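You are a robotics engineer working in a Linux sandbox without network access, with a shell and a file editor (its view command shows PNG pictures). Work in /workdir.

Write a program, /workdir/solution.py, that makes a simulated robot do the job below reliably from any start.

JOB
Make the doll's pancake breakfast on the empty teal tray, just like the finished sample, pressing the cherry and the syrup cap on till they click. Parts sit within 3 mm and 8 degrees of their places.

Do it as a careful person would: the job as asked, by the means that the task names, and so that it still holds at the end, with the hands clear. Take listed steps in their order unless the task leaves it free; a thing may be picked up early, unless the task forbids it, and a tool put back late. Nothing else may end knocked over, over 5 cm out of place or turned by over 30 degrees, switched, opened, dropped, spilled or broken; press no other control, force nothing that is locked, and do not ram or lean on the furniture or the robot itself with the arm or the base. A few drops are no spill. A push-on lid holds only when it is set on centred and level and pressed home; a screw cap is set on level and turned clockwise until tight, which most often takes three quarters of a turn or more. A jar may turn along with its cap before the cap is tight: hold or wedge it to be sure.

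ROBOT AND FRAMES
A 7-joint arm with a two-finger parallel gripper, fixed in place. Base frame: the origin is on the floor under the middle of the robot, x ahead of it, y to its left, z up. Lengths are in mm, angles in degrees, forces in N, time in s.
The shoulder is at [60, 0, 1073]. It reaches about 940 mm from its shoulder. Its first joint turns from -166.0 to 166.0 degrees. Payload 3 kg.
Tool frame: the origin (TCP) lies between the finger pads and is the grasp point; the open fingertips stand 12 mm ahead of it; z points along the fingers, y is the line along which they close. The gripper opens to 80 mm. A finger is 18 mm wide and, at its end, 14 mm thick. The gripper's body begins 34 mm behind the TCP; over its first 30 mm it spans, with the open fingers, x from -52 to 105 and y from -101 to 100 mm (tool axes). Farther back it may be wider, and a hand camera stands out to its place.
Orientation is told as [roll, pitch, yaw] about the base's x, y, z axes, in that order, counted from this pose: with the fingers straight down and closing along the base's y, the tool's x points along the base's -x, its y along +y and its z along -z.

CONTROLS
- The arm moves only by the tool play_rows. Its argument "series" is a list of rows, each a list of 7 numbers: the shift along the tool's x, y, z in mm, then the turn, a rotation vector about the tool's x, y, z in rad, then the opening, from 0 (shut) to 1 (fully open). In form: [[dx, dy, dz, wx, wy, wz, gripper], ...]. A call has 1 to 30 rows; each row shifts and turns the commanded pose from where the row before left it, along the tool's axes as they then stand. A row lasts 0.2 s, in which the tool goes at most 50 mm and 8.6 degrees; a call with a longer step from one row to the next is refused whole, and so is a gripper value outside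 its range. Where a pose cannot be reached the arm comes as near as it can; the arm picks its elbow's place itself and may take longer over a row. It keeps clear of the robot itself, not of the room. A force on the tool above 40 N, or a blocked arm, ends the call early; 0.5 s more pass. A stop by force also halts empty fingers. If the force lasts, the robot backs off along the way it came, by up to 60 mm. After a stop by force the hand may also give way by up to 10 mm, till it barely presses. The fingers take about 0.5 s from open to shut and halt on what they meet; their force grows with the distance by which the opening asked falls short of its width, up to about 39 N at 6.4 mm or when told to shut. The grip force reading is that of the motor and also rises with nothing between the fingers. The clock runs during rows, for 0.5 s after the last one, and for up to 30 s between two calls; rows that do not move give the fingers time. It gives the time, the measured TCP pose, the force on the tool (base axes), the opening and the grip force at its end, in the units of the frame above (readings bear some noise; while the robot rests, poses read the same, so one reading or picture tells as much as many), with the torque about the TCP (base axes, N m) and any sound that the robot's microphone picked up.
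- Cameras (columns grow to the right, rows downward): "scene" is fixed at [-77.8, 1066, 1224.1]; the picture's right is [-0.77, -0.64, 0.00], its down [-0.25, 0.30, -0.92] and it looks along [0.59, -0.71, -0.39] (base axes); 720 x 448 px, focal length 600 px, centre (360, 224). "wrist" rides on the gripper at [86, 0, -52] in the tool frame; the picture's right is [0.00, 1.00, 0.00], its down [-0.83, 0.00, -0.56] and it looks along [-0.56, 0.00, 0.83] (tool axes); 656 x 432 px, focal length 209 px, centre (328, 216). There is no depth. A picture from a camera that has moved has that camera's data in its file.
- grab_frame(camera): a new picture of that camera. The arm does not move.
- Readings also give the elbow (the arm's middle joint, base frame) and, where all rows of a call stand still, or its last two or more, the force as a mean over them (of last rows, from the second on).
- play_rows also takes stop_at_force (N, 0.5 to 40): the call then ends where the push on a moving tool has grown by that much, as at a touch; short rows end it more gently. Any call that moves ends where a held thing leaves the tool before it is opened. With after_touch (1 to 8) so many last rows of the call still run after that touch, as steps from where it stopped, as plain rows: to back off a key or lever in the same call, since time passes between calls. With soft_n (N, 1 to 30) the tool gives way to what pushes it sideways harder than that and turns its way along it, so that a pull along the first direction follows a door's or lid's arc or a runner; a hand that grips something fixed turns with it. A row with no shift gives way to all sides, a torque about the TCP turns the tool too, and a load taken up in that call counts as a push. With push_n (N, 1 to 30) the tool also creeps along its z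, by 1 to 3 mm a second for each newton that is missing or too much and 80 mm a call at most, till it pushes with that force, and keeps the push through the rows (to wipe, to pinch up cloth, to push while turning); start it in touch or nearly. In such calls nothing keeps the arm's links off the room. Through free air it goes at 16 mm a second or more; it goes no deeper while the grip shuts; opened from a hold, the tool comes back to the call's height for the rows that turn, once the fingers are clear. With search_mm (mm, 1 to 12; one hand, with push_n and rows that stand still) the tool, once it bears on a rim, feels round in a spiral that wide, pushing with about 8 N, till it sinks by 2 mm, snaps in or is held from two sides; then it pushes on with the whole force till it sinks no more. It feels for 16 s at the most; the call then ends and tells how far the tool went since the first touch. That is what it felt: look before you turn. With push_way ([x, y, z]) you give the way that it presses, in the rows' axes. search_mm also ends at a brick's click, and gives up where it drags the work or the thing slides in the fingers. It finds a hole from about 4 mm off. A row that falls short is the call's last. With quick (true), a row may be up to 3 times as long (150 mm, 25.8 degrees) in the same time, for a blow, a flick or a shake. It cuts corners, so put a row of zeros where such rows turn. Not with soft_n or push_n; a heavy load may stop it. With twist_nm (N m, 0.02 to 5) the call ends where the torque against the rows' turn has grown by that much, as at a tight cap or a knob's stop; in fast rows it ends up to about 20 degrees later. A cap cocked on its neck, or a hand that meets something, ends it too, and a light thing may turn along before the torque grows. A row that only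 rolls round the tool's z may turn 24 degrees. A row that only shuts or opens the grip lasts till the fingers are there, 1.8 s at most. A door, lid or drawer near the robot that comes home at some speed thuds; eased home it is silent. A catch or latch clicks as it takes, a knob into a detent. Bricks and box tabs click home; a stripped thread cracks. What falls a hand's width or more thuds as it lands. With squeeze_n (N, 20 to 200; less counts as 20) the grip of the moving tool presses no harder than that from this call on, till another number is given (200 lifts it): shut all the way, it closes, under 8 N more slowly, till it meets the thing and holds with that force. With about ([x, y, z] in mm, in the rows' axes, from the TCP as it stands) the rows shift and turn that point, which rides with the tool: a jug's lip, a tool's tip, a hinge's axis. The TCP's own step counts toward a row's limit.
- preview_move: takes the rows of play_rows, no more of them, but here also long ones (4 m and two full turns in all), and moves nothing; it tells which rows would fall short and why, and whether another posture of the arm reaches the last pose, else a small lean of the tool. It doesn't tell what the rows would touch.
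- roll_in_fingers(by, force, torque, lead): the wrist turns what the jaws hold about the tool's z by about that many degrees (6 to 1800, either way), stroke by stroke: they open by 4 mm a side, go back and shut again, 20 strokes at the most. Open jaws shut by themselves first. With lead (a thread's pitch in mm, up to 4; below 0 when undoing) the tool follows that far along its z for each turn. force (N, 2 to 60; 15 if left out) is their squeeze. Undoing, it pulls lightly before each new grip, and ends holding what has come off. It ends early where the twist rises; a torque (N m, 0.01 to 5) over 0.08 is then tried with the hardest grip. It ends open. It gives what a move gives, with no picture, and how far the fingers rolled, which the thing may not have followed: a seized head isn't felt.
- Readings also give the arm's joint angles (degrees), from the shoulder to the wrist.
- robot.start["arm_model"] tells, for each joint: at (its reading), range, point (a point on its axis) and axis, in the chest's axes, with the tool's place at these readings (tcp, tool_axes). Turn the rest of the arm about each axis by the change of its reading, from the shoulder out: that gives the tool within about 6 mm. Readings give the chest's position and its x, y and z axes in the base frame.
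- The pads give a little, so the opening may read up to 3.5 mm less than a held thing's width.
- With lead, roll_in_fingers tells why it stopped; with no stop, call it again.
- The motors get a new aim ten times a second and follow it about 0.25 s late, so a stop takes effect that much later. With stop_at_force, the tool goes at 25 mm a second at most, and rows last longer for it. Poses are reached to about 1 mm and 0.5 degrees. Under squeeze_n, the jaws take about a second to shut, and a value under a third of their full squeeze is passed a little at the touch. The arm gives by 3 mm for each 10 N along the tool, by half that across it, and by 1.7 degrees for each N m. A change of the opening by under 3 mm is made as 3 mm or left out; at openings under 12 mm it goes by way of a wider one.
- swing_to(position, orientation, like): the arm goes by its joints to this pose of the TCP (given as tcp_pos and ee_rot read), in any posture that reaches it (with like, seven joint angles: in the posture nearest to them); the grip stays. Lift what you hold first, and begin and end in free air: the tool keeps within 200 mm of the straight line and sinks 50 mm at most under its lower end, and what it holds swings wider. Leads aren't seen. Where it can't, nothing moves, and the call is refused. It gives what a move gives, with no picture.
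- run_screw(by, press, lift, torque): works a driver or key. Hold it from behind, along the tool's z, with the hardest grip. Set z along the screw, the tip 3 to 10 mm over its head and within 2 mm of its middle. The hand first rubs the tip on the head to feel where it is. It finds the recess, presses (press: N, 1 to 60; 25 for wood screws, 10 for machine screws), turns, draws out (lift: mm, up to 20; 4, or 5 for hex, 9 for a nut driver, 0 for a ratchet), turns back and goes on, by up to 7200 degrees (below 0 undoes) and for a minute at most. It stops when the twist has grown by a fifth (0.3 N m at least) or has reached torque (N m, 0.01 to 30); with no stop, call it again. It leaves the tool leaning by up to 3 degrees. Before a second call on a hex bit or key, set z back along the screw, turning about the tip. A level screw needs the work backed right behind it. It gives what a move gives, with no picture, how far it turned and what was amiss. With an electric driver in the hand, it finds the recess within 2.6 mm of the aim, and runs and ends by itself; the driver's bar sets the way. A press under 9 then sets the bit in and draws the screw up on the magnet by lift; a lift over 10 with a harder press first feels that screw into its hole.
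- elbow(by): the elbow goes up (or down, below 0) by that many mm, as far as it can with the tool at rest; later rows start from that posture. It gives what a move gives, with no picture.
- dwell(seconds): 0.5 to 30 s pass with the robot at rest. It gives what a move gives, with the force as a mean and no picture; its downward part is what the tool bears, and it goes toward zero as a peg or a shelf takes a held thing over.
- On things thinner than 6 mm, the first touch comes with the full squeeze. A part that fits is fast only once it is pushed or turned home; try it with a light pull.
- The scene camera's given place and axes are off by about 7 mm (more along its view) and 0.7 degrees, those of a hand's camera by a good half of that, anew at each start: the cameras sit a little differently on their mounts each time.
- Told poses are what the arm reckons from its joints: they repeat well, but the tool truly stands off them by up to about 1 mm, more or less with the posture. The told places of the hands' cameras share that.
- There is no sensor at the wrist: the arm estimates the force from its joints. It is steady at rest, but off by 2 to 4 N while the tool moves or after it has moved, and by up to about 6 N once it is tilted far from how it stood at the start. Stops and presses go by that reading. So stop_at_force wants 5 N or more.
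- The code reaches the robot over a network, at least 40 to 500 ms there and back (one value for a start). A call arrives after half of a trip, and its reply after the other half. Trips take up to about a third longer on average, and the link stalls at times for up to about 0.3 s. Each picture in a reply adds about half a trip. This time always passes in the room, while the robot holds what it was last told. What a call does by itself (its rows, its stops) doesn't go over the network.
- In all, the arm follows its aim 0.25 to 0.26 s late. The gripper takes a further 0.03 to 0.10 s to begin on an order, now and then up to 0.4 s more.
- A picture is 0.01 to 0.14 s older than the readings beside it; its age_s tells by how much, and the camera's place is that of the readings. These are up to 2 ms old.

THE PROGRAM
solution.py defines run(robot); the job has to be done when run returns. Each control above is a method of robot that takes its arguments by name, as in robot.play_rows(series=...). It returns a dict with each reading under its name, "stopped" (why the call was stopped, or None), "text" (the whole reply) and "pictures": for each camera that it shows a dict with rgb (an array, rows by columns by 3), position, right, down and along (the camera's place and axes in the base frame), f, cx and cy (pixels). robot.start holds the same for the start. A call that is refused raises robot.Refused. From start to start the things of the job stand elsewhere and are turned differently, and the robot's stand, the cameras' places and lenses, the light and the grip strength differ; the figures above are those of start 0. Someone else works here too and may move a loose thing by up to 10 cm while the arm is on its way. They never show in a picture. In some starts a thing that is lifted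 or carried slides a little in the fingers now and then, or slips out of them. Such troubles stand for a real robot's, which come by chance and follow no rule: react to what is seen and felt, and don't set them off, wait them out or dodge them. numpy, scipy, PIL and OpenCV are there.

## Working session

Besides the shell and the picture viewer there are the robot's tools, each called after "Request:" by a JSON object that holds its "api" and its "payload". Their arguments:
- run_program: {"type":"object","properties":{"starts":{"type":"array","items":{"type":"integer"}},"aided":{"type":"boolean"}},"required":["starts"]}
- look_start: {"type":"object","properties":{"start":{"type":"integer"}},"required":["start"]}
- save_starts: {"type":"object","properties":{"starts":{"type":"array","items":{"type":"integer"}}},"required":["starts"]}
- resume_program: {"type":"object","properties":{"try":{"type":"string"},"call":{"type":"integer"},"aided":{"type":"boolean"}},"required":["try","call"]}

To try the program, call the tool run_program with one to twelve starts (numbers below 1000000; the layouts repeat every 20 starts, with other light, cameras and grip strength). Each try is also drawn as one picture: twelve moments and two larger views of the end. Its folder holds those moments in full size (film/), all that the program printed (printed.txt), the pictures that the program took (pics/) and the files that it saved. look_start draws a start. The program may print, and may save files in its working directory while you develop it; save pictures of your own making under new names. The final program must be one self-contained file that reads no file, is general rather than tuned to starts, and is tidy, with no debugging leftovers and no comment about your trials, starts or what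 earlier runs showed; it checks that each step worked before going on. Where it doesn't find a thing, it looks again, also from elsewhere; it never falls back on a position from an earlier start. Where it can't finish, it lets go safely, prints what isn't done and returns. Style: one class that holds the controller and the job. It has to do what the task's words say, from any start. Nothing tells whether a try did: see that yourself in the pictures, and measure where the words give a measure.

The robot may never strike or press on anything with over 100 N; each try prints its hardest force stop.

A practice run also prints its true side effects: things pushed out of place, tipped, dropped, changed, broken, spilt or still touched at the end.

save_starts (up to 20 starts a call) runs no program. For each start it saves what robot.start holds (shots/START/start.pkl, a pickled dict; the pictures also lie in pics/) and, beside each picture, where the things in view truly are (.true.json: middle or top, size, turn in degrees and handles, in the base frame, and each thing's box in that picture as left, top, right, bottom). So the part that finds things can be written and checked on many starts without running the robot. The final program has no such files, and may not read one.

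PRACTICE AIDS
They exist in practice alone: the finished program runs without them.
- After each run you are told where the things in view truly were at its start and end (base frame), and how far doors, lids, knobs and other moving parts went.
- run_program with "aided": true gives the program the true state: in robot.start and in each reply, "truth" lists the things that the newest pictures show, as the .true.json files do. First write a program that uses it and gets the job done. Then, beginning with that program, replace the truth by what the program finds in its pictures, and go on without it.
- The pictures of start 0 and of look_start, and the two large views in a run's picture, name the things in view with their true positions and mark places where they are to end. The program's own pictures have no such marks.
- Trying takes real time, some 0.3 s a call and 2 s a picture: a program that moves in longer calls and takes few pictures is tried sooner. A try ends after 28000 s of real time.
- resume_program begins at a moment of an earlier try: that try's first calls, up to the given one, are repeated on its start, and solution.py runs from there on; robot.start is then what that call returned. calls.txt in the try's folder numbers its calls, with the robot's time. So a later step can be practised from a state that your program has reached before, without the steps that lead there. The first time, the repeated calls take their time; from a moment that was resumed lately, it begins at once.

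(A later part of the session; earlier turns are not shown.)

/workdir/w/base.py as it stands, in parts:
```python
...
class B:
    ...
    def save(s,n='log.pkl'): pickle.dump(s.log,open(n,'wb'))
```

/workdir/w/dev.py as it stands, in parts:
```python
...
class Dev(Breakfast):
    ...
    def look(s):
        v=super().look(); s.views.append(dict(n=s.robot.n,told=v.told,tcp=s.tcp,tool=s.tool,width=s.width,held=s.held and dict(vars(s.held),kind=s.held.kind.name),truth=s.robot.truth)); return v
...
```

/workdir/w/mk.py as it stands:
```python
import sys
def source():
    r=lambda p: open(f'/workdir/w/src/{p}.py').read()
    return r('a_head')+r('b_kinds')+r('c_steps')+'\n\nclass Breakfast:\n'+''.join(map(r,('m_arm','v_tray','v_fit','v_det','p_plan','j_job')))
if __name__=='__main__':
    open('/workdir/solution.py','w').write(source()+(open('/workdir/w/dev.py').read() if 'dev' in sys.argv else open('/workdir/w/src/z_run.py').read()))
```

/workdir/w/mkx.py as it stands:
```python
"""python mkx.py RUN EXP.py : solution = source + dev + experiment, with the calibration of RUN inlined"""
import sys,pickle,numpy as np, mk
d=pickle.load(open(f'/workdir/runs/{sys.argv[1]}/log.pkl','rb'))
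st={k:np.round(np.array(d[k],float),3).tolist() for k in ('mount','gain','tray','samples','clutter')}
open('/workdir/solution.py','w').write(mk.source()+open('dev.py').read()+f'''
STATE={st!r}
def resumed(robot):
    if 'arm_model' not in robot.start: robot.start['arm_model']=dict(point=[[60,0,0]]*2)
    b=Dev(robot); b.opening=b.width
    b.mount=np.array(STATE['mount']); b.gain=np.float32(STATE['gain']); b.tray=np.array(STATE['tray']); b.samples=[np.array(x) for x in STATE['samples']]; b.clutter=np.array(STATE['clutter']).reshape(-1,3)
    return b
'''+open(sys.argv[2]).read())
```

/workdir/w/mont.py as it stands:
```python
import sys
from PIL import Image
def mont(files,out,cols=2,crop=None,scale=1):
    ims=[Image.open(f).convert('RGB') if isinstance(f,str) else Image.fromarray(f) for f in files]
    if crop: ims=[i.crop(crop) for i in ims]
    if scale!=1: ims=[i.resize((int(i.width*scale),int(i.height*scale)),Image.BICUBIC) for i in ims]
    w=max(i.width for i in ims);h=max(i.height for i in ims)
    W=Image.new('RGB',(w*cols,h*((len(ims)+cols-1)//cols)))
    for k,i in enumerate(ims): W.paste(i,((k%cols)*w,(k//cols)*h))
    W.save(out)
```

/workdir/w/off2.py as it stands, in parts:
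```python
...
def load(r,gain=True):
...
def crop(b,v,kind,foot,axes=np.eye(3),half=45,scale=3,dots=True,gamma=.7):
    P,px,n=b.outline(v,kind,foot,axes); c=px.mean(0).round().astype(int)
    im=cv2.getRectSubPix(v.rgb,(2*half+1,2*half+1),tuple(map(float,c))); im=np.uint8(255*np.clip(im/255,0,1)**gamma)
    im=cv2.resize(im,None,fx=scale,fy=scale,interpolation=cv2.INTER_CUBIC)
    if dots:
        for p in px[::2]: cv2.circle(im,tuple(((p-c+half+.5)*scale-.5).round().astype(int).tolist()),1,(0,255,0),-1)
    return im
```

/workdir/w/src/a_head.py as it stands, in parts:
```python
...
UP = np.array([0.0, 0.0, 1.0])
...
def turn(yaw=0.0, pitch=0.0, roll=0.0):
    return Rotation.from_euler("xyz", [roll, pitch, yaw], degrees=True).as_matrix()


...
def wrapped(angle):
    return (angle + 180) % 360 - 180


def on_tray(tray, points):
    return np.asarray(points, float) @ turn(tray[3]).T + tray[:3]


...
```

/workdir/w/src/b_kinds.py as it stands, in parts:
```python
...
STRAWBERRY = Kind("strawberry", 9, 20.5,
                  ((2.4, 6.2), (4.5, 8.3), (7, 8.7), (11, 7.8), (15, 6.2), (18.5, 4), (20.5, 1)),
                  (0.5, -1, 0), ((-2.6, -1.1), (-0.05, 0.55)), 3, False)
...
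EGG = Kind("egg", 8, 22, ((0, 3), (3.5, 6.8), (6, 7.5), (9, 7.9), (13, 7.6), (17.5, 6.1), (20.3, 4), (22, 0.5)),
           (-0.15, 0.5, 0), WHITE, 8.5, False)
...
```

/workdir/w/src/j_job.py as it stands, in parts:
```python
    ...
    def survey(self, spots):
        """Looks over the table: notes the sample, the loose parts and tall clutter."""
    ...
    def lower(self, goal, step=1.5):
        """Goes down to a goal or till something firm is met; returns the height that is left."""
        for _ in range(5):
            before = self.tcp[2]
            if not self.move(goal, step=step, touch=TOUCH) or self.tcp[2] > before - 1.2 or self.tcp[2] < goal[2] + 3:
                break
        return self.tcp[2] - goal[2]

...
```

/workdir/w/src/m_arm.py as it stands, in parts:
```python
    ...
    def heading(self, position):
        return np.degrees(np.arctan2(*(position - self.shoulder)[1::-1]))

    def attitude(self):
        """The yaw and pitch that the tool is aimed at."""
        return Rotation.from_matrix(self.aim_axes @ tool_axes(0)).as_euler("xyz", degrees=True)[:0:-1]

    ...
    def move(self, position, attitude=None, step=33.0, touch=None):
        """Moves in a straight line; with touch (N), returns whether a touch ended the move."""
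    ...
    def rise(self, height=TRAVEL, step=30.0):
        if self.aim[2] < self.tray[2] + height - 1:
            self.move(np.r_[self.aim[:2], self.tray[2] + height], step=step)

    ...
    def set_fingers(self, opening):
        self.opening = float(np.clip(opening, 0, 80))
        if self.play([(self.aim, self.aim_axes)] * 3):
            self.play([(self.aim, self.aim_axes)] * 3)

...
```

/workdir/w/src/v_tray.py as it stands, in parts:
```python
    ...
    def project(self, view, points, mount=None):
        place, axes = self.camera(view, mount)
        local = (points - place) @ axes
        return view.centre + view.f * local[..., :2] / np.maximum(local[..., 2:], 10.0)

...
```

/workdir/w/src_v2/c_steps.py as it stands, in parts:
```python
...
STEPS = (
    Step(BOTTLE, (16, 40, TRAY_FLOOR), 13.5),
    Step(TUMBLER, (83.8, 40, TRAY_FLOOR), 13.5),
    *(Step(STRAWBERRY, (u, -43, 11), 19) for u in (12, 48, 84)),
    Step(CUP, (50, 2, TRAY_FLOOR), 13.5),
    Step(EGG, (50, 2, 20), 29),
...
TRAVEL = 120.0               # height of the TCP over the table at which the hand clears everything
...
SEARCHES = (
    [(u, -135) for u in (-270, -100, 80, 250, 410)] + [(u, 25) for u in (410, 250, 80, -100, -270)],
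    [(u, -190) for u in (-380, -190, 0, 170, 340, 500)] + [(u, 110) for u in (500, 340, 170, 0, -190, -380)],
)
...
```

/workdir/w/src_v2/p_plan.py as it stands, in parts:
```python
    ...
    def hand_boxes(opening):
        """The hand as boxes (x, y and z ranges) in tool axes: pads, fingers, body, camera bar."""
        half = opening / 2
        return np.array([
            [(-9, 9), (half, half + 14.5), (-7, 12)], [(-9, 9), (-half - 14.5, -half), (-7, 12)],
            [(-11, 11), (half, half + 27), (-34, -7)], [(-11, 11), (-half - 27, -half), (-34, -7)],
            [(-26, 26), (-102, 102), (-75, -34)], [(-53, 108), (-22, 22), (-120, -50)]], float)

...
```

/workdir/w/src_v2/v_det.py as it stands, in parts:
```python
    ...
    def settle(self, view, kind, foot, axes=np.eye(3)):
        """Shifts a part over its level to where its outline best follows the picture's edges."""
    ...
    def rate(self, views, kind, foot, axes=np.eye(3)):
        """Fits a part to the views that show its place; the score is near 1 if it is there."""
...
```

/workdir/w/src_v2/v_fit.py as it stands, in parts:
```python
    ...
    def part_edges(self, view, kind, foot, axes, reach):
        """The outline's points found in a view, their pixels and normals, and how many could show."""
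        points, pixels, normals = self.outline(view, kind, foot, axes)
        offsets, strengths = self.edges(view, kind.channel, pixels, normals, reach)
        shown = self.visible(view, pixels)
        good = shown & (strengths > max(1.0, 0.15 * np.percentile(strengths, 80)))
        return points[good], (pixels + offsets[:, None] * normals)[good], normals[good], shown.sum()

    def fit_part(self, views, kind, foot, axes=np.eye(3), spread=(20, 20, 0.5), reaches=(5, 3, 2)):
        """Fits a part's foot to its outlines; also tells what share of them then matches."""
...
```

Request:
{"api": "resume_program", "payload": {"try": "023_start2084", "call": 192, "aided": true}}

```text
start 2084: the program ran to its end; ended at 735 s after 158 calls; force stops 0; side effects: none; picture: runs/027_start2084/film.png
truly, at the start (base frame, mm): doll breakfast tray middle [382.0, 439.0, 799.0], turned -45.0 degrees; large foam pancake middle [300.0, 583.0, 764.0], turned -30.0 degrees; large foam pancake middle [619.0, 46.0, 764.0], turned 35.0 degrees; medium foam pancake middle [377.0, 229.0, 764.0], turned 138.0 degrees; medium foam pancake middle [213.0, 505.0, 764.0], turned 54.0 degrees; small foam pancake middle [517.0, 331.0, 764.0], turned -69.0 degrees; small foam pancake middle [446.0, 172.0, 764.0], turned 36.0 degrees; foam cream swirl middle [198.0, 384.0, 765.0], turned -79.0 degrees; toy strawberry middle [453.0, 271.0, 770.0], turned -35.0 degrees; toy strawberry middle [273.0, 309.0, 770.0], turned 145.0 degrees; toy strawberry middle [253.0, 409.0, 770.0], turned 52.0 degrees; doll egg cup middle [650.0, 258.0, 770.0], turned -177.0 degrees; toy egg middle [683.0, 182.0, 771.0], turned 34.0 degrees; toy juice tumbler middle [547.0, 203.0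, 776.0], turned 3.0 degrees; toy syrup bottle middle [678.0, 92.0, 781.0], turned -76.0 degrees; toy cherry middle [145.0, 482.0, 768.0], turned -87.0 degrees
truly, at the end (base frame, mm): doll breakfast tray middle [382.0, 439.0, 799.0], turned -45.0 degrees; large foam pancake middle [300.0, 583.0, 764.0], turned -30.0 degrees; large foam pancake middle [619.0, 46.0, 764.0], turned 35.0 degrees; medium foam pancake middle [377.0, 229.0, 764.0], turned 138.0 degrees; medium foam pancake middle [213.0, 505.0, 764.0], turned 54.0 degrees; small foam pancake middle [517.0, 331.0, 764.0], turned -69.0 degrees; small foam pancake middle [446.0, 172.0, 764.0], turned 36.0 degrees; foam cream swirl middle [198.0, 384.0, 765.0], turned -79.0 degrees; toy strawberry middle [360.0, 400.0, 781.0], turned 114.0 degrees; toy strawberry middle [385.0, 375.0, 781.0], turned -2.0 degrees; toy strawberry middle [411.0, 349.0, 781.0], turned -103.0 degrees; doll egg cup middle [419.0, 405.0, 779.0], turned 139.0 degrees; toy egg middle [418.0, 406.0, 791.0], turned -71.0 degrees; toy juice tumbler middle [470.0, 407.0, 785.0], turned -80.0 degrees; toy syrup bottle middle [422.0, 456.0, 790.0], turned -43.0 degrees; toy cherry middle [145.0, 482.0, 768.0], turned -87.0 degrees
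start [ 0.8  0.5 31.4] 0 | drop3 [ 0.8  0.5 31.4] 1 | drop3 [ 0.8  0.5 31.4] 0 | drop6 [ 0.8  0.5 31.4] 0 | drop6 [ 0.8  0.5 31.4] 0 | drop6 [ 1.5  1.2 31.4] 0 | drop6 [ 1.5 -0.2 31.4] 0 | lean8 [ 0.1 -0.2 31.4] 0 | lean8 [ 0.1 -0.2 31.4] 0 | lean8 [-0.6  0.5 31.4] 0 |
```

```bash
cd /workdir/w; cat > x5.py <<'EOF'
def run(robot):
    b=resumed(robot); b.placed=list(STEPS[:7]); b.opening=26
    spot=np.array([660.,200,760]); h=b.heading(spot)
    b.rise()
    for yaw,pitches in ((h,(-25,-30,-35,-40,-50)),(h+90,(50,55,60,65,70,80))):
        b.move(spot+120*UP,(yaw,0))
        for p in pitches:
            try:
                b.move(spot+80*UP,(yaw,p)); b.move(spot+(50 if p in(-50,80,70) else 36)*UP,step=3,touch=6)
                t=b.lower(spot+5*UP,1.5)
                boxes=b.hand_boxes(26); c=np.vstack([np.array(np.meshgrid(*x)).reshape(3,-1).T for x in boxes])
                print(p,round(b.tcp[2]-760,1),'model',round(-(c@b.tool[2]).min(),1),np.round(b.joints),np.round(b.attitude(),1))
                b.move(b.aim+40*UP)
            except Trouble as t: print(p,t)
        b.move(spot+120*UP,(yaw,0))
EOF
python mkx.py 023_start2084 x5.py
```

```text
(no output)
```

Request:
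{"api": "resume_program", "payload": {"try": "023_start2084", "call": 192}}

```text
start 2084: the program ran to its end; ended at 499 s after 55 calls; force stops 0; side effects: none; picture: runs/028_start2084/film.png
truly, at the start (base frame, mm): doll breakfast tray middle [382.0, 439.0, 799.0], turned -45.0 degrees; large foam pancake middle [300.0, 583.0, 764.0], turned -30.0 degrees; large foam pancake middle [619.0, 46.0, 764.0], turned 35.0 degrees; medium foam pancake middle [377.0, 229.0, 764.0], turned 138.0 degrees; medium foam pancake middle [213.0, 505.0, 764.0], turned 54.0 degrees; small foam pancake middle [517.0, 331.0, 764.0], turned -69.0 degrees; small foam pancake middle [446.0, 172.0, 764.0], turned 36.0 degrees; foam cream swirl middle [198.0, 384.0, 765.0], turned -79.0 degrees; toy strawberry middle [453.0, 271.0, 770.0], turned -35.0 degrees; toy strawberry middle [273.0, 309.0, 770.0], turned 145.0 degrees; toy strawberry middle [253.0, 409.0, 770.0], turned 52.0 degrees; doll egg cup middle [650.0, 258.0, 770.0], turned -177.0 degrees; toy egg middle [683.0, 182.0, 771.0], turned 34.0 degrees; toy juice tumbler middle [547.0, 203.0, 776.0], turned 3.0 degrees; toy syrup bottle middle [678.0, 92.0, 781.0], turned -76.0 degrees; toy cherry middle [145.0, 482.0, 768.0], turned -87.0 degrees
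truly, at the end (base frame, mm): doll breakfast tray middle [382.0, 439.0, 799.0], turned -45.0 degrees; large foam pancake middle [300.0, 583.0, 764.0], turned -30.0 degrees; large foam pancake middle [619.0, 46.0, 764.0], turned 35.0 degrees; medium foam pancake middle [377.0, 229.0, 764.0], turned 138.0 degrees; medium foam pancake middle [213.0, 505.0, 764.0], turned 54.0 degrees; small foam pancake middle [517.0, 331.0, 764.0], turned -69.0 degrees; small foam pancake middle [446.0, 172.0, 764.0], turned 36.0 degrees; foam cream swirl middle [198.0, 384.0, 765.0], turned -79.0 degrees; toy strawberry middle [360.0, 400.0, 781.0], turned 114.0 degrees; toy strawberry middle [385.0, 375.0, 781.0], turned -2.0 degrees; toy strawberry middle [411.0, 349.0, 781.0], turned -103.0 degrees; doll egg cup middle [418.0, 405.0, 779.0], turned 143.0 degrees; toy egg middle [419.0, 405.0, 791.0], turned -59.0 degrees; toy juice tumbler middle [470.0, 407.0, 785.0], turned -80.0 degrees; toy syrup bottle middle [422.0, 456.0, 790.0], turned -43.0 degrees; toy cherry middle [145.0, 482.0, 768.0], turned -87.0 degrees
-25 15.0 model 14.7 [ 24.  41.   1. 117.  47.  -4. -41.] [ 18.5 -25.2]
-30 15.1 model 14.9 [ 13.  42.  14. 119.  44. -15. -44.] [ 18.5 -29.8]
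-35 15.2 model 21.3 [  3.  46.  23. 121.  35. -24. -41.] [ 18.6 -35.1]
-40 23.0 model 30.1 [ -1.  47.  26. 123.  28. -31. -38.] [ 18.5 -39.5]
-50 the arm was held up (out of reach)
50 14.7 model 14.6 [ 40.  50. -12.  95. -48.  60. -44.] [108.3  49.9]
55 16.8 model 14.8 [ 41.  51. -13.  94. -50.  63. -42.] [108.6  55. ]
60 22.4 model 20.9 [ 43.  52. -13.  93. -52.  67. -40.] [108.3  59.9]
65 28.4 model 27.1 [ 45.  54. -14.  90. -53.  72. -40.] [108.3  65.1]
70 33.3 model 32.5 [ 46.  56. -15.  89. -55.  76. -39.] [108.7  69.8]
80 43.5 model 43.6 [ 50.  60. -17.  85. -58.  84. -39.] [109.1  80.1]
```

```bash
cd /workdir/w; cat > x6.py <<'EOF'
def run(robot):
    b=resumed(robot); b.placed=list(STEPS[:7]); step=STEPS[6]; seat=on_tray(b.tray,step.seat); yaw=b.tray[3]
    def tell(tag,name,spot,ys):
        b.opening=26; n=len(b.views)
        for y in ys:
            b.move(np.r_[b.aim[:2],spot[2]+75]); b.move(spot+75*UP,(y,0)); b.look()
        t=min((t for t in b.robot.truth if t['name']==name),key=lambda t:np.linalg.norm(t['centre']-spot))
        print(tag,n,t['centre'],t['tilt'],end=' | '); return np.array(t['centre'])
    def grip(y,spot,tip=9.5):
        b.opening=26; p=spot+(tip+12)*UP
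        b.move(np.r_[p[:2],b.aim[2]],(y,0)); b.move(p+20*UP); b.lower(p); b.set_fingers(0); return p
    c=seat+9*UP; Y=yaw+np.array([0,90,180,270])
    for y,lean in ((yaw,18),(yaw,30),(yaw+180,40)):
        p=grip(y,seat)
        b.move(p+7*UP,step=2)
        b.move(c+7*UP+turn(y,lean)@(12.5*UP),(y,lean),step=3)
        b.lower(b.aim-8*UP,1)
        b.set_fingers(24); b.move(b.aim+25*UP,step=8); b.move(b.aim+20*UP,(y,0)); tell(f'lean{lean}','toy egg',seat,Y)
        t=[t for t in b.robot.truth if t['name']=='toy egg'][0]['tilt']
        if t<5: continue
        p=grip(yaw+180,seat); lean=t*(1 if y==yaw else -1)
        b.move(p+7*UP,step=2)
        b.move(c+7*UP+turn(yaw+180,lean)@(12.5*UP),(yaw+180,lean),step=3)
        b.lower(b.aim-8*UP,1)
        b.set_fingers(24); b.move(b.aim+25*UP,step=8); b.move(b.aim+20*UP,(yaw+180,0)); tell('fix','toy egg',seat,Y[2:3])
    for name,src,tip,spot in (('toy egg',seat,9.5,np.array([680.,190,760])),('toy strawberry',on_tray(b.tray,STEPS[4].seat),5.5,np.array([570.,220,760]))):
        b.rise(); p=grip(yaw,src,tip); b.rise(); h=b.heading(spot)+90
        b.move(spot+TRAVEL*UP,(h,0)); b.move(spot+40*UP,(h,53)); b.move(spot+19*UP,step=3); b.set_fingers(30); b.move(b.aim+50*UP,step=10); b.move(b.aim,(h,0)); b.robot.dwell(seconds=3); b.look()
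        t=min((t for t in b.robot.truth if t['name']==name),key=lambda t:np.linalg.norm(t['centre']-spot))
        tell('lying',name,np.r_[t['centre'][:2],760],h+np.array([-90,-180,0,90]))
    pickle.dump(dict(views=b.views,mount=b.mount,gain=b.gain,tray=b.tray,samples=b.samples,clutter=b.clutter),open('log.pkl','wb'))
EOF
python mkx.py 023_start2084 x6.py
```

```text
(no output)
```

Request:
{"api": "resume_program", "payload": {"try": "023_start2084", "call": 192, "aided": true}}

```text
start 2084: the program ran to its end; ended at 684 s after 153 calls; force stops 0; side effects: none; picture: runs/029_start2084/film.png
truly, at the start (base frame, mm): doll breakfast tray middle [382.0, 439.0, 799.0], turned -45.0 degrees; large foam pancake middle [300.0, 583.0, 764.0], turned -30.0 degrees; large foam pancake middle [619.0, 46.0, 764.0], turned 35.0 degrees; medium foam pancake middle [377.0, 229.0, 764.0], turned 138.0 degrees; medium foam pancake middle [213.0, 505.0, 764.0], turned 54.0 degrees; small foam pancake middle [517.0, 331.0, 764.0], turned -69.0 degrees; small foam pancake middle [446.0, 172.0, 764.0], turned 36.0 degrees; foam cream swirl middle [198.0, 384.0, 765.0], turned -79.0 degrees; toy strawberry middle [453.0, 271.0, 770.0], turned -35.0 degrees; toy strawberry middle [273.0, 309.0, 770.0], turned 145.0 degrees; toy strawberry middle [253.0, 409.0, 770.0], turned 52.0 degrees; doll egg cup middle [650.0, 258.0, 770.0], turned -177.0 degrees; toy egg middle [683.0, 182.0, 771.0], turned 34.0 degrees; toy juice tumbler middle [547.0, 203.0, 776.0], turned 3.0 degrees; toy syrup bottle middle [678.0, 92.0, 781.0], turned -76.0 degrees; toy cherry middle [145.0, 482.0, 768.0], turned -87.0 degrees
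truly, at the end (base frame, mm): doll breakfast tray middle [382.0, 439.0, 799.0], turned -45.0 degrees; large foam pancake middle [300.0, 583.0, 764.0], turned -30.0 degrees; large foam pancake middle [619.0, 46.0, 764.0], turned 35.0 degrees; medium foam pancake middle [377.0, 229.0, 764.0], turned 138.0 degrees; medium foam pancake middle [213.0, 505.0, 764.0], turned 54.0 degrees; small foam pancake middle [517.0, 331.0, 764.0], turned -69.0 degrees; small foam pancake middle [446.0, 172.0, 764.0], turned 36.0 degrees; foam cream swirl middle [198.0, 384.0, 765.0], turned -79.0 degrees; toy strawberry middle [360.0, 400.0, 781.0], turned 114.0 degrees; toy strawberry middle [385.0, 375.0, 781.0], turned -2.0 degrees; toy strawberry middle [563.0, 222.0, 767.0], turned 41.0 degrees; doll egg cup middle [418.0, 405.0, 779.0], turned 143.0 degrees; toy egg middle [675.0, 187.0, 767.0], turned 6.0 degrees; toy juice tumbler middle [470.0, 407.0, 785.0], turned -80.0 degrees; toy syrup bottle middle [422.0, 456.0, 790.0], turned -43.0 degrees; toy cherry middle [145.0, 482.0, 768.0], turned -87.0 degrees
lean18 0 [417.0, 406.0, 791.0] 0 | lean30 4 [419.0, 404.0, 791.0] 38 | fix 8 [418.0, 406.0, 791.0] 0 | lean40 9 [417.0, 407.0, 791.0] 40 | fix 13 [418.0, 405.0, 791.0] 0 | lying 15 [675.0, 187.0, 767.0] 95 | lying 20 [563.0, 222.0, 767.0] 109 |
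```

```bash
cd /workdir/w; cat > u16.py <<'EOF'
from off2 import *
def postures(self, views, kind, foot, leans):
    heights, radii = np.transpose(kind.profile)
    waist = heights[radii.argmax()]; out=[]
    for lean in leans:
        for bearing in range(0, 360, 15) if lean else [0]:
            axes = turn(bearing, lean)
            offset = -waist * axes[:, 2] * [1, 1, 0] - min(heights * axes[2, 2] - radii * np.sin(np.radians(lean))) * UP*(lean>0)
            place=self.settle(views[-1],kind,foot+offset,axes)
            place, score = self.rate(views, kind, place, axes)
            e=[]
            for v in views:
                P,px,n,sh=self.part_edges(v,kind,place,axes,3); e+=list(np.exp(-(((self.project(v,place+P)-px)*n).sum(1)/.6)**2))+[0]*(sh-len(P))
            out.append((round(float(np.mean(e)),2),round(float(score),2),lean,bearing,(place-offset).round(1).tolist()))
    return sorted(out,reverse=True)
if __name__=='__main__':
    b,V,d=load('029_start2084'); seat=on_tray(b.tray,STEPS[6].seat); ims=[]
    for tag,ids,kind,foot,leans in (('up',[0,1],EGG,seat,(0,18,38)),('up',[2,3],EGG,seat,(0,18,38)),('38@315',[4,5],EGG,seat,(0,18,38)),('38@315',[6,7],EGG,seat,(0,18,38)),('38@315',[4],EGG,seat,(0,18,38)),('38@315',[6],EGG,seat,(0,18,38)),('40@135',[9,10],EGG,seat,(0,18,38)),('40@135',[11,12],EGG,seat,(0,18,38)),
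        ('egg107',[15,16],EGG,[675,187,760],(0,95)),('egg107',[17,18],EGG,[675,187,760],(0,95)),('str113',[20,21],STRAWBERRY,[563,222,760],(0,109)),('str113',[22,23],STRAWBERRY,[563,222,760],(0,109))):
        vs=[V(i) for i in ids]; t=time.time(); o=postures(b,vs,kind,np.array(foot,float),leans)
        print(tag,ids,f'{time.time()-t:.1f}s',[x[:4] for x in o[:4]],'UP',[x[:2] for x in o if x[2]==0],'opp',[x[:4] for x in o if abs(wrapped(x[3]-o[0][3]))>100][0])
        ims.append(crop(b,vs[0],kind,np.array(foot,float),half=30,scale=3,dots=False))
    Image.fromarray(np.vstack([np.hstack(ims[:6]),np.hstack(ims[6:])])).save('a.png')
EOF
python u16.py
```

```text
up [0, 1] 1.4s [(0.61, 0.71, 0, 0), (0.45, 0.58, 18, 60), (0.45, 0.58, 18, 45), (0.42, 0.59, 18, 30)] UP [(0.61, 0.71)] opp (0.37, 0.58, 18, 210)
up [2, 3] 1.1s [(0.6, 0.69, 0, 0), (0.42, 0.6, 18, 240), (0.42, 0.59, 18, 330), (0.41, 0.6, 18, 30)] UP [(0.6, 0.69)] opp (0.42, 0.6, 18, 240)
38@315 [4, 5] 1.2s [(0.43, 0.57, 38, 315), (0.38, 0.5, 38, 300), (0.36, 0.54, 38, 330), (0.34, 0.47, 38, 345)] UP [(0.16, 0.27)] opp (0.29, 0.41, 38, 210)
38@315 [6, 7] 1.0s [(0.55, 0.71, 38, 315), (0.49, 0.72, 38, 300), (0.47, 0.67, 38, 330), (0.44, 0.55, 38, 285)] UP [(0.21, 0.28)] opp (0.33, 0.46, 38, 60)
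38@315 [4] 0.6s [(0.55, 0.69, 18, 300), (0.51, 0.65, 18, 315), (0.5, 0.67, 18, 285), (0.5, 0.58, 18, 165)] UP [(0.46, 0.56)] opp (0.5, 0.58, 18, 165)
38@315 [6] 0.6s [(0.88, 1.0, 38, 315), (0.79, 1.0, 38, 330), (0.78, 1.0, 38, 300), (0.51, 0.94, 38, 285)] UP [(0.39, 0.54)] opp (0.34, 0.52, 18, 60)
40@135 [9, 10] 1.0s [(0.56, 0.74, 38, 135), (0.52, 0.73, 38, 120), (0.48, 0.69, 38, 150), (0.47, 0.66, 38, 105)] UP [(0.28, 0.41)] opp (0.33, 0.52, 38, 240)
40@135 [11, 12] 1.0s [(0.47, 0.68, 38, 135), (0.42, 0.58, 38, 120), (0.36, 0.53, 38, 150), (0.36, 0.49, 38, 105)] UP [(0.32, 0.52)] opp (0.32, 0.52, 0, 0)
egg107 [15, 16] 0.6s [(0.62, 0.9, 95, 105), (0.57, 0.89, 95, 90), (0.47, 0.75, 95, 285), (0.47, 0.64, 95, 270)] UP [(0.35, 0.49)] opp (0.47, 0.75, 95, 285)
egg107 [17, 18] 0.6s [(0.58, 0.8, 95, 270), (0.58, 0.8, 95, 105), (0.55, 0.89, 95, 90), (0.45, 0.67, 95, 285)] UP [(0.14, 0.22)] opp (0.58, 0.8, 95, 105)
str113 [20, 21] 0.5s [(0.43, 0.65, 109, 135), (0.36, 0.49, 109, 15), (0.34, 0.53, 109, 150), (0.34, 0.47, 109, 285)] UP [(0.27, 0.4)] opp (0.36, 0.49, 109, 15)
str113 [22, 23] 0.5s [(0.2, -1.5, 109, 300), (0.19, -1.47, 109, 315), (0.17, 0.23, 109, 120), (0.15, 0.25, 109, 105)] UP [(0.12, 0.18)] opp (0.17, 0.23, 109, 120)
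```

View /workdir/w/a.png

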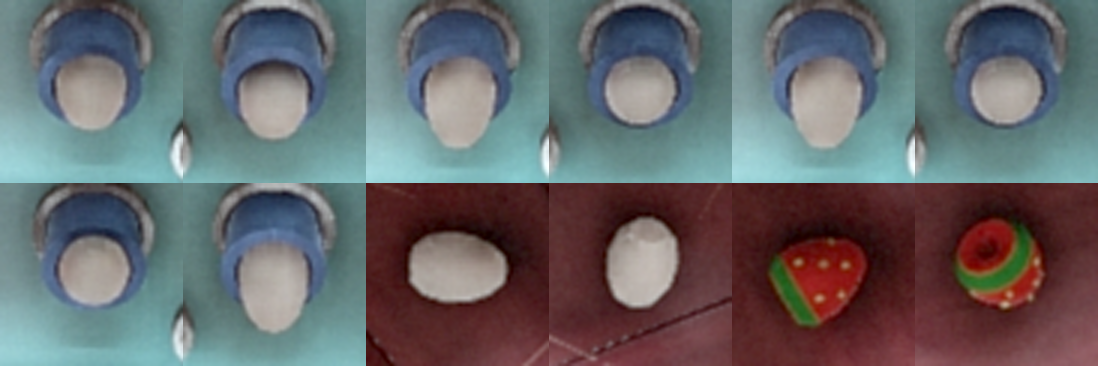

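```bash
cd /workdir/w; cat > u17.py <<'EOF'
from off2 import *
def postures(self, views, kind, foot, leans):
    heights, radii = np.transpose(kind.profile)
    waist = heights[radii.argmax()]; out=[]
    for lean in leans:
        for bearing in range(0, 360, 15) if lean else [0]:
            axes = turn(bearing, lean)
            offset = -waist * axes[:, 2] * [1, 1, 0] - min(heights * axes[2, 2] - radii * np.sin(np.radians(lean))) * UP*(lean>0)
            place, score = self.fit_part(views, kind, foot+offset, axes,(5,5,.3),(5,3,2))
            out.append((round(float(score),2),lean,bearing,(place-offset).round(1).tolist()))
    return sorted(out,reverse=True)
if __name__=='__main__':
    b,V,d=load('029_start2084'); seat=on_tray(b.tray,STEPS[6].seat)
    S=STRAWBERRY._replace(profile=((0,5),)+STRAWBERRY.profile,channel=None); E=EGG._replace(channel=None)
    for tag,ids,kind,foot,leans in (('up',[0,1,2,3],E,seat,(0,22,38)),('38@315',[4,5,6,7],E,seat,(0,22,38)),('40@135',[9,10,11,12],E,seat,(0,22,38)),
        ('egg107',[15,16,17,18],EGG,[675,187,760],(0,95)),('egg107',[15,16,17,18],E,[677,189,760],(0,95)),('str113',[20,21,22,23],S,[563,222,760],(0,109)),('str113',[20,21,22,23],S._replace(profile=STRAWBERRY.profile),[563,222,760],(0,109)),('str113',[20,21,22,23],STRAWBERRY,[563,222,760],(0,109))):
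        vs=[V(i) for i in ids]; t=time.time(); o=postures(b,vs,kind,np.array(foot,float),leans)
        print(tag,f'{time.time()-t:.1f}s',[x[:3] for x in o[:4]],o[0][3],'UP',[x[0] for x in o if x[1]==0],'opp',[x[:3] for x in o if abs(wrapped(x[2]-o[0][2]))>100][0])
    b,V,d=load('027_start2084'); seat=on_tray(b.tray,STEPS[6].seat)
    for k in range(0,40,8):
        o=postures(b,[V(i) for i in range(k,k+4)],E,seat,(0,22,38)); print([x[:3] for x in o[:3]])
EOF
python u17.py
```

```text
up 2.1s [(0.73, 0, 0), (0.65, 22, 30), (0.61, 22, 150), (0.59, 22, 255)] [417.2, 406.2, 779.8] UP [0.73] opp (0.61, 22, 150)
38@315 2.1s [(0.85, 38, 315), (0.8, 38, 300), (0.77, 38, 330), (0.69, 22, 315)] [418.3, 405.4, 780.6] UP [0.48] opp (0.38, 22, 180)
40@135 2.3s [(0.83, 38, 135), (0.81, 38, 120), (0.73, 38, 150), (0.62, 22, 135)] [417.8, 405.9, 780.4] UP [0.46] opp (0.46, 0, 0)
egg107 1.1s [(0.89, 95, 90), (0.84, 95, 105), (0.73, 95, 270), (0.72, 95, 285)] [675.2, 185.4, 759.7] UP [0.43] opp (0.73, 95, 270)
egg107 1.3s [(0.89, 95, 90), (0.86, 95, 105), (0.73, 95, 270), (0.71, 95, 285)] [675.2, 185.4, 759.7] UP [0.36] opp (0.73, 95, 270)
str113 1.0s [(0.5, 109, 150), (0.49, 109, 330), (0.48, 109, 315), (0.48, 109, 135)] [565.8, 220.9, 760.1] UP [0.44] opp (0.49, 109, 330)
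str113 1.0s [(0.59, 109, 135), (0.52, 109, 150), (0.48, 109, 120), (0.46, 109, 345)] [564.6, 220.3, 760.1] UP [0.44] opp (0.46, 109, 345)
str113 1.0s [(0.45, 109, 135), (0.42, 109, 150), (0.34, 109, 345), (0.34, 109, 0)] [565.7, 219.6, 759.7] UP [0.32] opp (0.34, 109, 345)
[(0.72, 0, 0), (0.63, 22, 0), (0.62, 22, 30)]
[(0.73, 0, 0), (0.63, 22, 255), (0.63, 22, 0)]
[(0.73, 0, 0), (0.64, 22, 270), (0.64, 22, 255)]
[(0.73, 0, 0), (0.62, 22, 240), (0.6, 22, 255)]
[(0.74, 0, 0), (0.64, 22, 150), (0.62, 22, 195)]
```

```bash
cd /workdir/w; cat > u18.py <<'EOF'
from off2 import *
from scipy.optimize import minimize
b,V,d=load('029_start2084'); vs=[V(i) for i in (20,21,22,23)]
K=STRAWBERRY._replace(channel=None); axes=turn(135,109); heights, radii = np.transpose(K.profile)
foot=np.array([564.6,220.3,760.1])-7*axes[:,2]*[1,1,0]- min(heights * axes[2, 2] - radii * np.sin(np.radians(109))) * UP
ims=[crop(b,v,K,foot,axes,half=24,scale=6) for v in vs]
K2=K._replace(profile=((0,6),(2.4,7.8),(5.5,8.7),(9,8.3),(13,6.9),(17,4.6),(19.5,2.2),(20.3,.5))); heights, radii = np.transpose(K2.profile)
best=[]
for be in range(105,166,10):
    axes=turn(be,109); foot=np.array([564.6,220.3,760.1])-7*axes[:,2]*[1,1,0]- min(heights * axes[2, 2] - radii * np.sin(np.radians(109))) * UP
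    f,s=b.fit_part(vs,K2,foot,axes,(5,5,.3),(5,3,2)); best.append((s,be,f,axes)); print(be,round(s,2),f-foot)
s,be,f,axes=max(best,key=lambda x:x[0])
Image.fromarray(np.vstack([np.hstack(ims),np.hstack([crop(b,v,K2,f,axes,half=24,scale=6) for v in vs])])).save('a.png')
EOF
python u18.py
```

```text
105 0.39 [-0.86  0.64 -0.31]
115 0.41 [-0.49  0.05  0.01]
125 0.48 [-0.58  0.17 -0.21]
135 0.48 [-0.39  0.52 -0.29]
145 0.45 [ 0.24  0.96 -0.23]
155 0.42 [ 0.32  1.   -0.21]
165 0.4 [ 0.54  0.83 -0.21]
```

View /workdir/w/a.png

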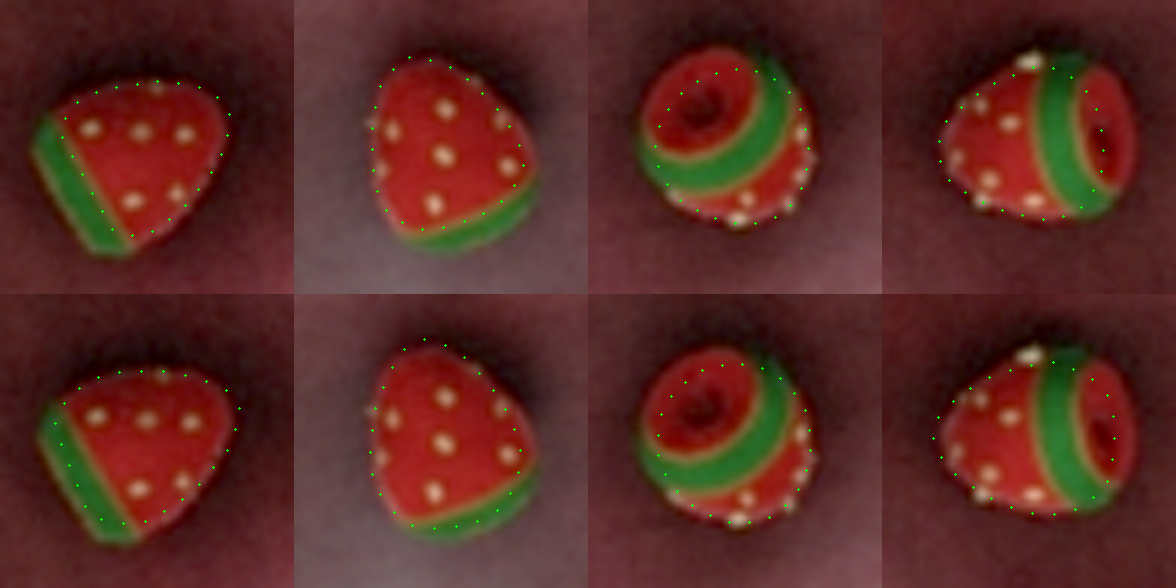

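```bash
cd /workdir/w; tail -2 ../runs/029_start2084/calls.txt; cat > x7.py <<'EOF'
def run(robot):
    b=resumed(robot); b.placed=list(STEPS[:6]); b.note=lambda *a:None; b.carve=lambda v:b.clutter
    b.survey(SEARCHES[0]); b.survey(SEARCHES[1])
    pickle.dump(dict(views=b.views,mount=b.mount,gain=b.gain,tray=b.tray,samples=b.samples,clutter=b.clutter),open('log.pkl','wb'))
EOF
python mkx.py 023_start2084 x7.py
```

```text
344 683.7 s play_rows
345 684.0 s grab_frame
```

```bash
cd /workdir/w; ls; wc -l src/*; cat mk.py; cat src/a_head.py src/b_kinds.py src/c_steps.py
```

```text
a.png
b.png
ba.py
ba10.pkl
ba10b.pkl
base.py
cal7.pkl
dev.py
e1.py
e2.py
e3.py
e4.py
ed1.py
ed2.py
ed3.py
exp1.py
exp2.py
exp3.py
hov.py
inc.sh
jumps.py
kin.py
lefts.py
m0.png
m1.png
m2.png
m3.png
mk.py
mkx.py
mont.py
mv.sh
off.py
off2.py
slides.py
sol_015.py
src
src_v1
src_v2
sub.py
t1.py
t2.py
t3.py
t4.py
t5.py
t6.py
t7.py
t8.py
t9.py
u1.py
u10.py
u11.py
u12.py
u13.py
u14.py
u15.py
u16.py
u17.py
u18.py
u2.py
u3.py
u4.py
u5.py
u6.py
u7.py
u8.py
u9.py
ut.py
x1.py
x2.py
x3.py
x4.py
x5.py
x6.py
x7.py
   71 src/a_head.py
   26 src/b_kinds.py
   34 src/c_steps.py
  307 src/j_job.py
  145 src/m_arm.py
   91 src/p_plan.py
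  104 src/v_det.py
   42 src/v_fit.py
  213 src/v_tray.py
    4 src/z_run.py
 1037 total
import sys
def source():
    r=lambda p: open(f'/workdir/w/src/{p}.py').read()
    return r('a_head')+r('b_kinds')+r('c_steps')+'\n\nclass Breakfast:\n'+''.join(map(r,('m_arm','v_tray','v_fit','v_det','p_plan','j_job')))
if __name__=='__main__':
    open('/workdir/solution.py','w').write(source()+(open('/workdir/w/dev.py').read() if 'dev' in sys.argv else open('/workdir/w/src/z_run.py').read()))
"""Makes the doll's pancake breakfast on the empty teal tray.

Lengths are in mm and angles in degrees. A tray pose is (x, y, table height, yaw); in
the tray's own axes u runs along it, away from the plate, and v to the left of u.
"""
from collections import namedtuple
from types import SimpleNamespace

import cv2
import numpy as np
from scipy.ndimage import gaussian_filter1d
from scipy.optimize import least_squares
from scipy.spatial.transform import Rotation

UP = np.array([0.0, 0.0, 1.0])
CAMERA = np.array([86.0, 0.0, -52.0])  # the wrist camera's place in tool axes


def turn(yaw=0.0, pitch=0.0, roll=0.0):
    return Rotation.from_euler("xyz", [roll, pitch, yaw], degrees=True).as_matrix()


def tool_axes(yaw, pitch=0.0, roll=0.0):
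    return turn(yaw, pitch, roll) @ np.diag([-1.0, 1.0, -1.0])


def wrapped(angle):
    return (angle + 180) % 360 - 180


def on_tray(tray, points):
    return np.asarray(points, float) @ turn(tray[3]).T + tray[:3]


def in_tray(tray, points):
    return (np.asarray(points, float) - tray[:3]) @ turn(tray[3])


def circle(u, v, radius, z, count):
    """Points of a level circle and their outward normals."""
    angle = np.linspace(0, 2 * np.pi, count, endpoint=False)
    normals = np.c_[np.cos(angle), np.sin(angle), np.zeros(count)]
    return np.array([u, v, z]) + radius * normals, normals


def rectangle(u0, u1, v0, v1, z, spacing):
    """Points of a level rectangle and their outward normals."""
    us, vs = np.arange(u0 + spacing, u1 - 2, spacing), np.arange(v0 + spacing, v1 - 2, spacing)
    rows = [(u, v, z, 0, way, 0) for u in us for v, way in ((v0, -1), (v1, 1))]
    rows += [(u, v, z, way, 0, 0) for v in vs for u, way in ((u0, -1), (u1, 1))]
    return np.array(rows, float)[:, :3], np.array(rows, float)[:, 3:]


def softened(errors, scale):
    """Residuals whose squares grow only slowly beyond scale, so outliers weigh little."""
    return np.sign(errors) * np.sqrt(np.log1p((errors / scale) ** 2))


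# The tray's marks as they show in red minus green: lines (order 2) and edges (order 1).
Mark = namedtuple("Mark", "points normals order sign blur")
TRAY_SIZE = np.array([220.0, 130.0])
RIM_TOP, TRAY_FLOOR, SPINDLE_TOP = 15.0, 9.0, 79.0
SPINDLE, BARE_SPOT = (-55.0, 0.0), (85.0, -3.0)
TRAY_MARKS = (
    Mark(*circle(*SPINDLE, 40.0, 13.1, 72), 2, -1, 1.0),
    Mark(*circle(16.0, 40.0, 13.45, 13.1, 24), 2, -1, 1.5),
    Mark(*circle(83.6, 39.85, 13.15, 13.1, 24), 2, -1, 1.5),
    Mark(*circle(50.0, 2.0, 13.45, 13.1, 24), 2, -1, 1.5),
    Mark(*rectangle(-2.4, 98.4, -56.3, -29.7, 10.9, 4.0), 1, -1, 0.75),
    Mark(*rectangle(-110.2, 110.2, -65.3, 65.3, RIM_TOP, 7.0), 1, 1, 0.75),
)

# A kind of part. profile: the (height, radius) pairs of the outline that shows in channel,
# a mix of red, green and blue. tint: the ranges of log(green / red) and log(green / blue).
# tip: how far above its foot the fingertips grip it. body: the coloured piece of a part
# whose outline is that of its label.
Kind = namedtuple("Kind", "name radius height profile channel tint tip soft body", defaults=(None,))
YELLOW, WHITE = ((-0.4, 0.2), (0.35, 1.6)), ((-0.3, 0.25), (-0.15, 0.25))
LARGE = Kind("large pancake", 26, 8, ((8, 23.2),), (-1, 1.4, 0), YELLOW, 1.5, True)
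MEDIUM = Kind("medium pancake", 22, 8, ((8, 19.2),), (-1, 1.4, 0), YELLOW, 1.5, True)
SMALL = Kind("small pancake", 18, 8, ((8, 15.2),), (-1, 1.4, 0), YELLOW, 1.5, True)
CREAM = Kind("cream", 13.5, 10, ((7, 13.3),), (-0.15, 0.5, 0), WHITE, 1.5, True)
CHERRY = Kind("cherry", 9, 16, ((0, 4.5), (3, 7.3), (7, 8.4), (11, 7.7), (14, 5.4), (16, 1)),
              (0.5, -1, 0), ((-2.6, -1.15), (-0.7, -0.08)), 2, False)
STRAWBERRY = Kind("strawberry", 9, 20.5,
                  ((2.4, 6.2), (4.5, 8.3), (7, 8.7), (11, 7.8), (15, 6.2), (18.5, 4), (20.5, 1)),
                  (0.5, -1, 0), ((-2.6, -1.1), (-0.05, 0.55)), 3, False)
CUP = Kind("egg cup", 12, 20, ((0.5, 10.8), (20, 12.3)), (0, -1, 1), ((0.05, 0.6), (-0.8, -0.2)), 8, False)
EGG = Kind("egg", 8, 22, ((0, 3), (3.5, 6.8), (6, 7.5), (9, 7.9), (13, 7.6), (17.5, 6.1), (20.3, 4), (22, 0.5)),
           (-0.15, 0.5, 0), WHITE, 8.5, False)
TUMBLER = Kind("tumbler", 12, 33, ((29.3, 12.5), (34, 12.6)), (-0.3, 1, 0), ((-0.9, -0.15), (0.4, 2.4)), 12, False)
GLASS = Kind("syrup bottle", 11, 43, ((24, 11), (28, 10.8), (31, 9.7), (34, 7.5)),
             (0, 1.3, -1.3), ((-1.6, -0.4), (0.3, 1.6)), 9, False)
BOTTLE = GLASS._replace(profile=((9.3, 11.1), (24, 11.1)), channel=(0, 0.2, 0.3), body=GLASS)
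CAP = Kind("syrup cap", 7, 13, ((0, 6.6), (11.7, 6.9), (12.7, 5.9)),
           (0, 0.5, -0.5), ((-0.45, 0.15), (0.7, 3.2)), 3, False)
KINDS = (LARGE, MEDIUM, SMALL, CREAM, CHERRY, STRAWBERRY, CUP, EGG, TUMBLER, BOTTLE, CAP)

# A part's seat (u, v, height of its foot), the height at which it first meets that seat,
# and whether it has to click. Parts on the same spot go on in this order.
Step = namedtuple("Step", "kind seat entry click", defaults=(False,))
STEPS = (
    Step(BOTTLE, (16, 40, TRAY_FLOOR), 13.5),
    Step(TUMBLER, (83.8, 40, TRAY_FLOOR), 13.5),
    *(Step(STRAWBERRY, (u, -43, 11), 19) for u in (12, 48, 84)),
    Step(CUP, (50, 2, TRAY_FLOOR), 13.5),
    Step(EGG, (50, 2, 20), 29),
    *(Step(kind, (*SPINDLE, 13 + 8 * k), SPINDLE_TOP)
      for k, kind in enumerate((LARGE, LARGE, MEDIUM, MEDIUM, SMALL, SMALL, CREAM))),
    Step(CHERRY, (*SPINDLE, 71), SPINDLE_TOP, True),
    Step(CAP, (16, 40, 44), 52, True),
)
LABEL_BEARING = -90.0        # where the print on the sample's bottle faces, in tray axes

TRAVEL = 120.0               # height of the TCP over the table at which the hand clears everything
TWISTS = range(-95, 186, 5)  # the yaws that the wrist allows, counted from the arm's heading
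REACH = (215.0, 690.0)       # the distances from the shoulder that the wrist reaches with ease
TOUCH = 6.0                  # N, ends a careful approach
SQUEEZE = 22.0               # N, holds a part; foam springs back from it

# Spots (u, v) from which to look over the table, round after round.
SEARCHES = (
    [(u, -135) for u in (-270, -100, 80, 250, 410)] + [(u, 25) for u in (410, 250, 80, -100, -270)],
    [(u, -190) for u in (-380, -190, 0, 170, 340, 500)] + [(u, 110) for u in (500, 340, 170, 0, -190, -380)],
)
# Shifts along the tool's x and y that are tried when a part does not go onto its seat.
NUDGES = ((0, 0), (1.4, 0), (-1.4, 0), (0, 1.4), (0, -1.4), (2.8, 0), (-2.8, 0))


class Trouble(Exception):
    """A step that did not work out."""
```

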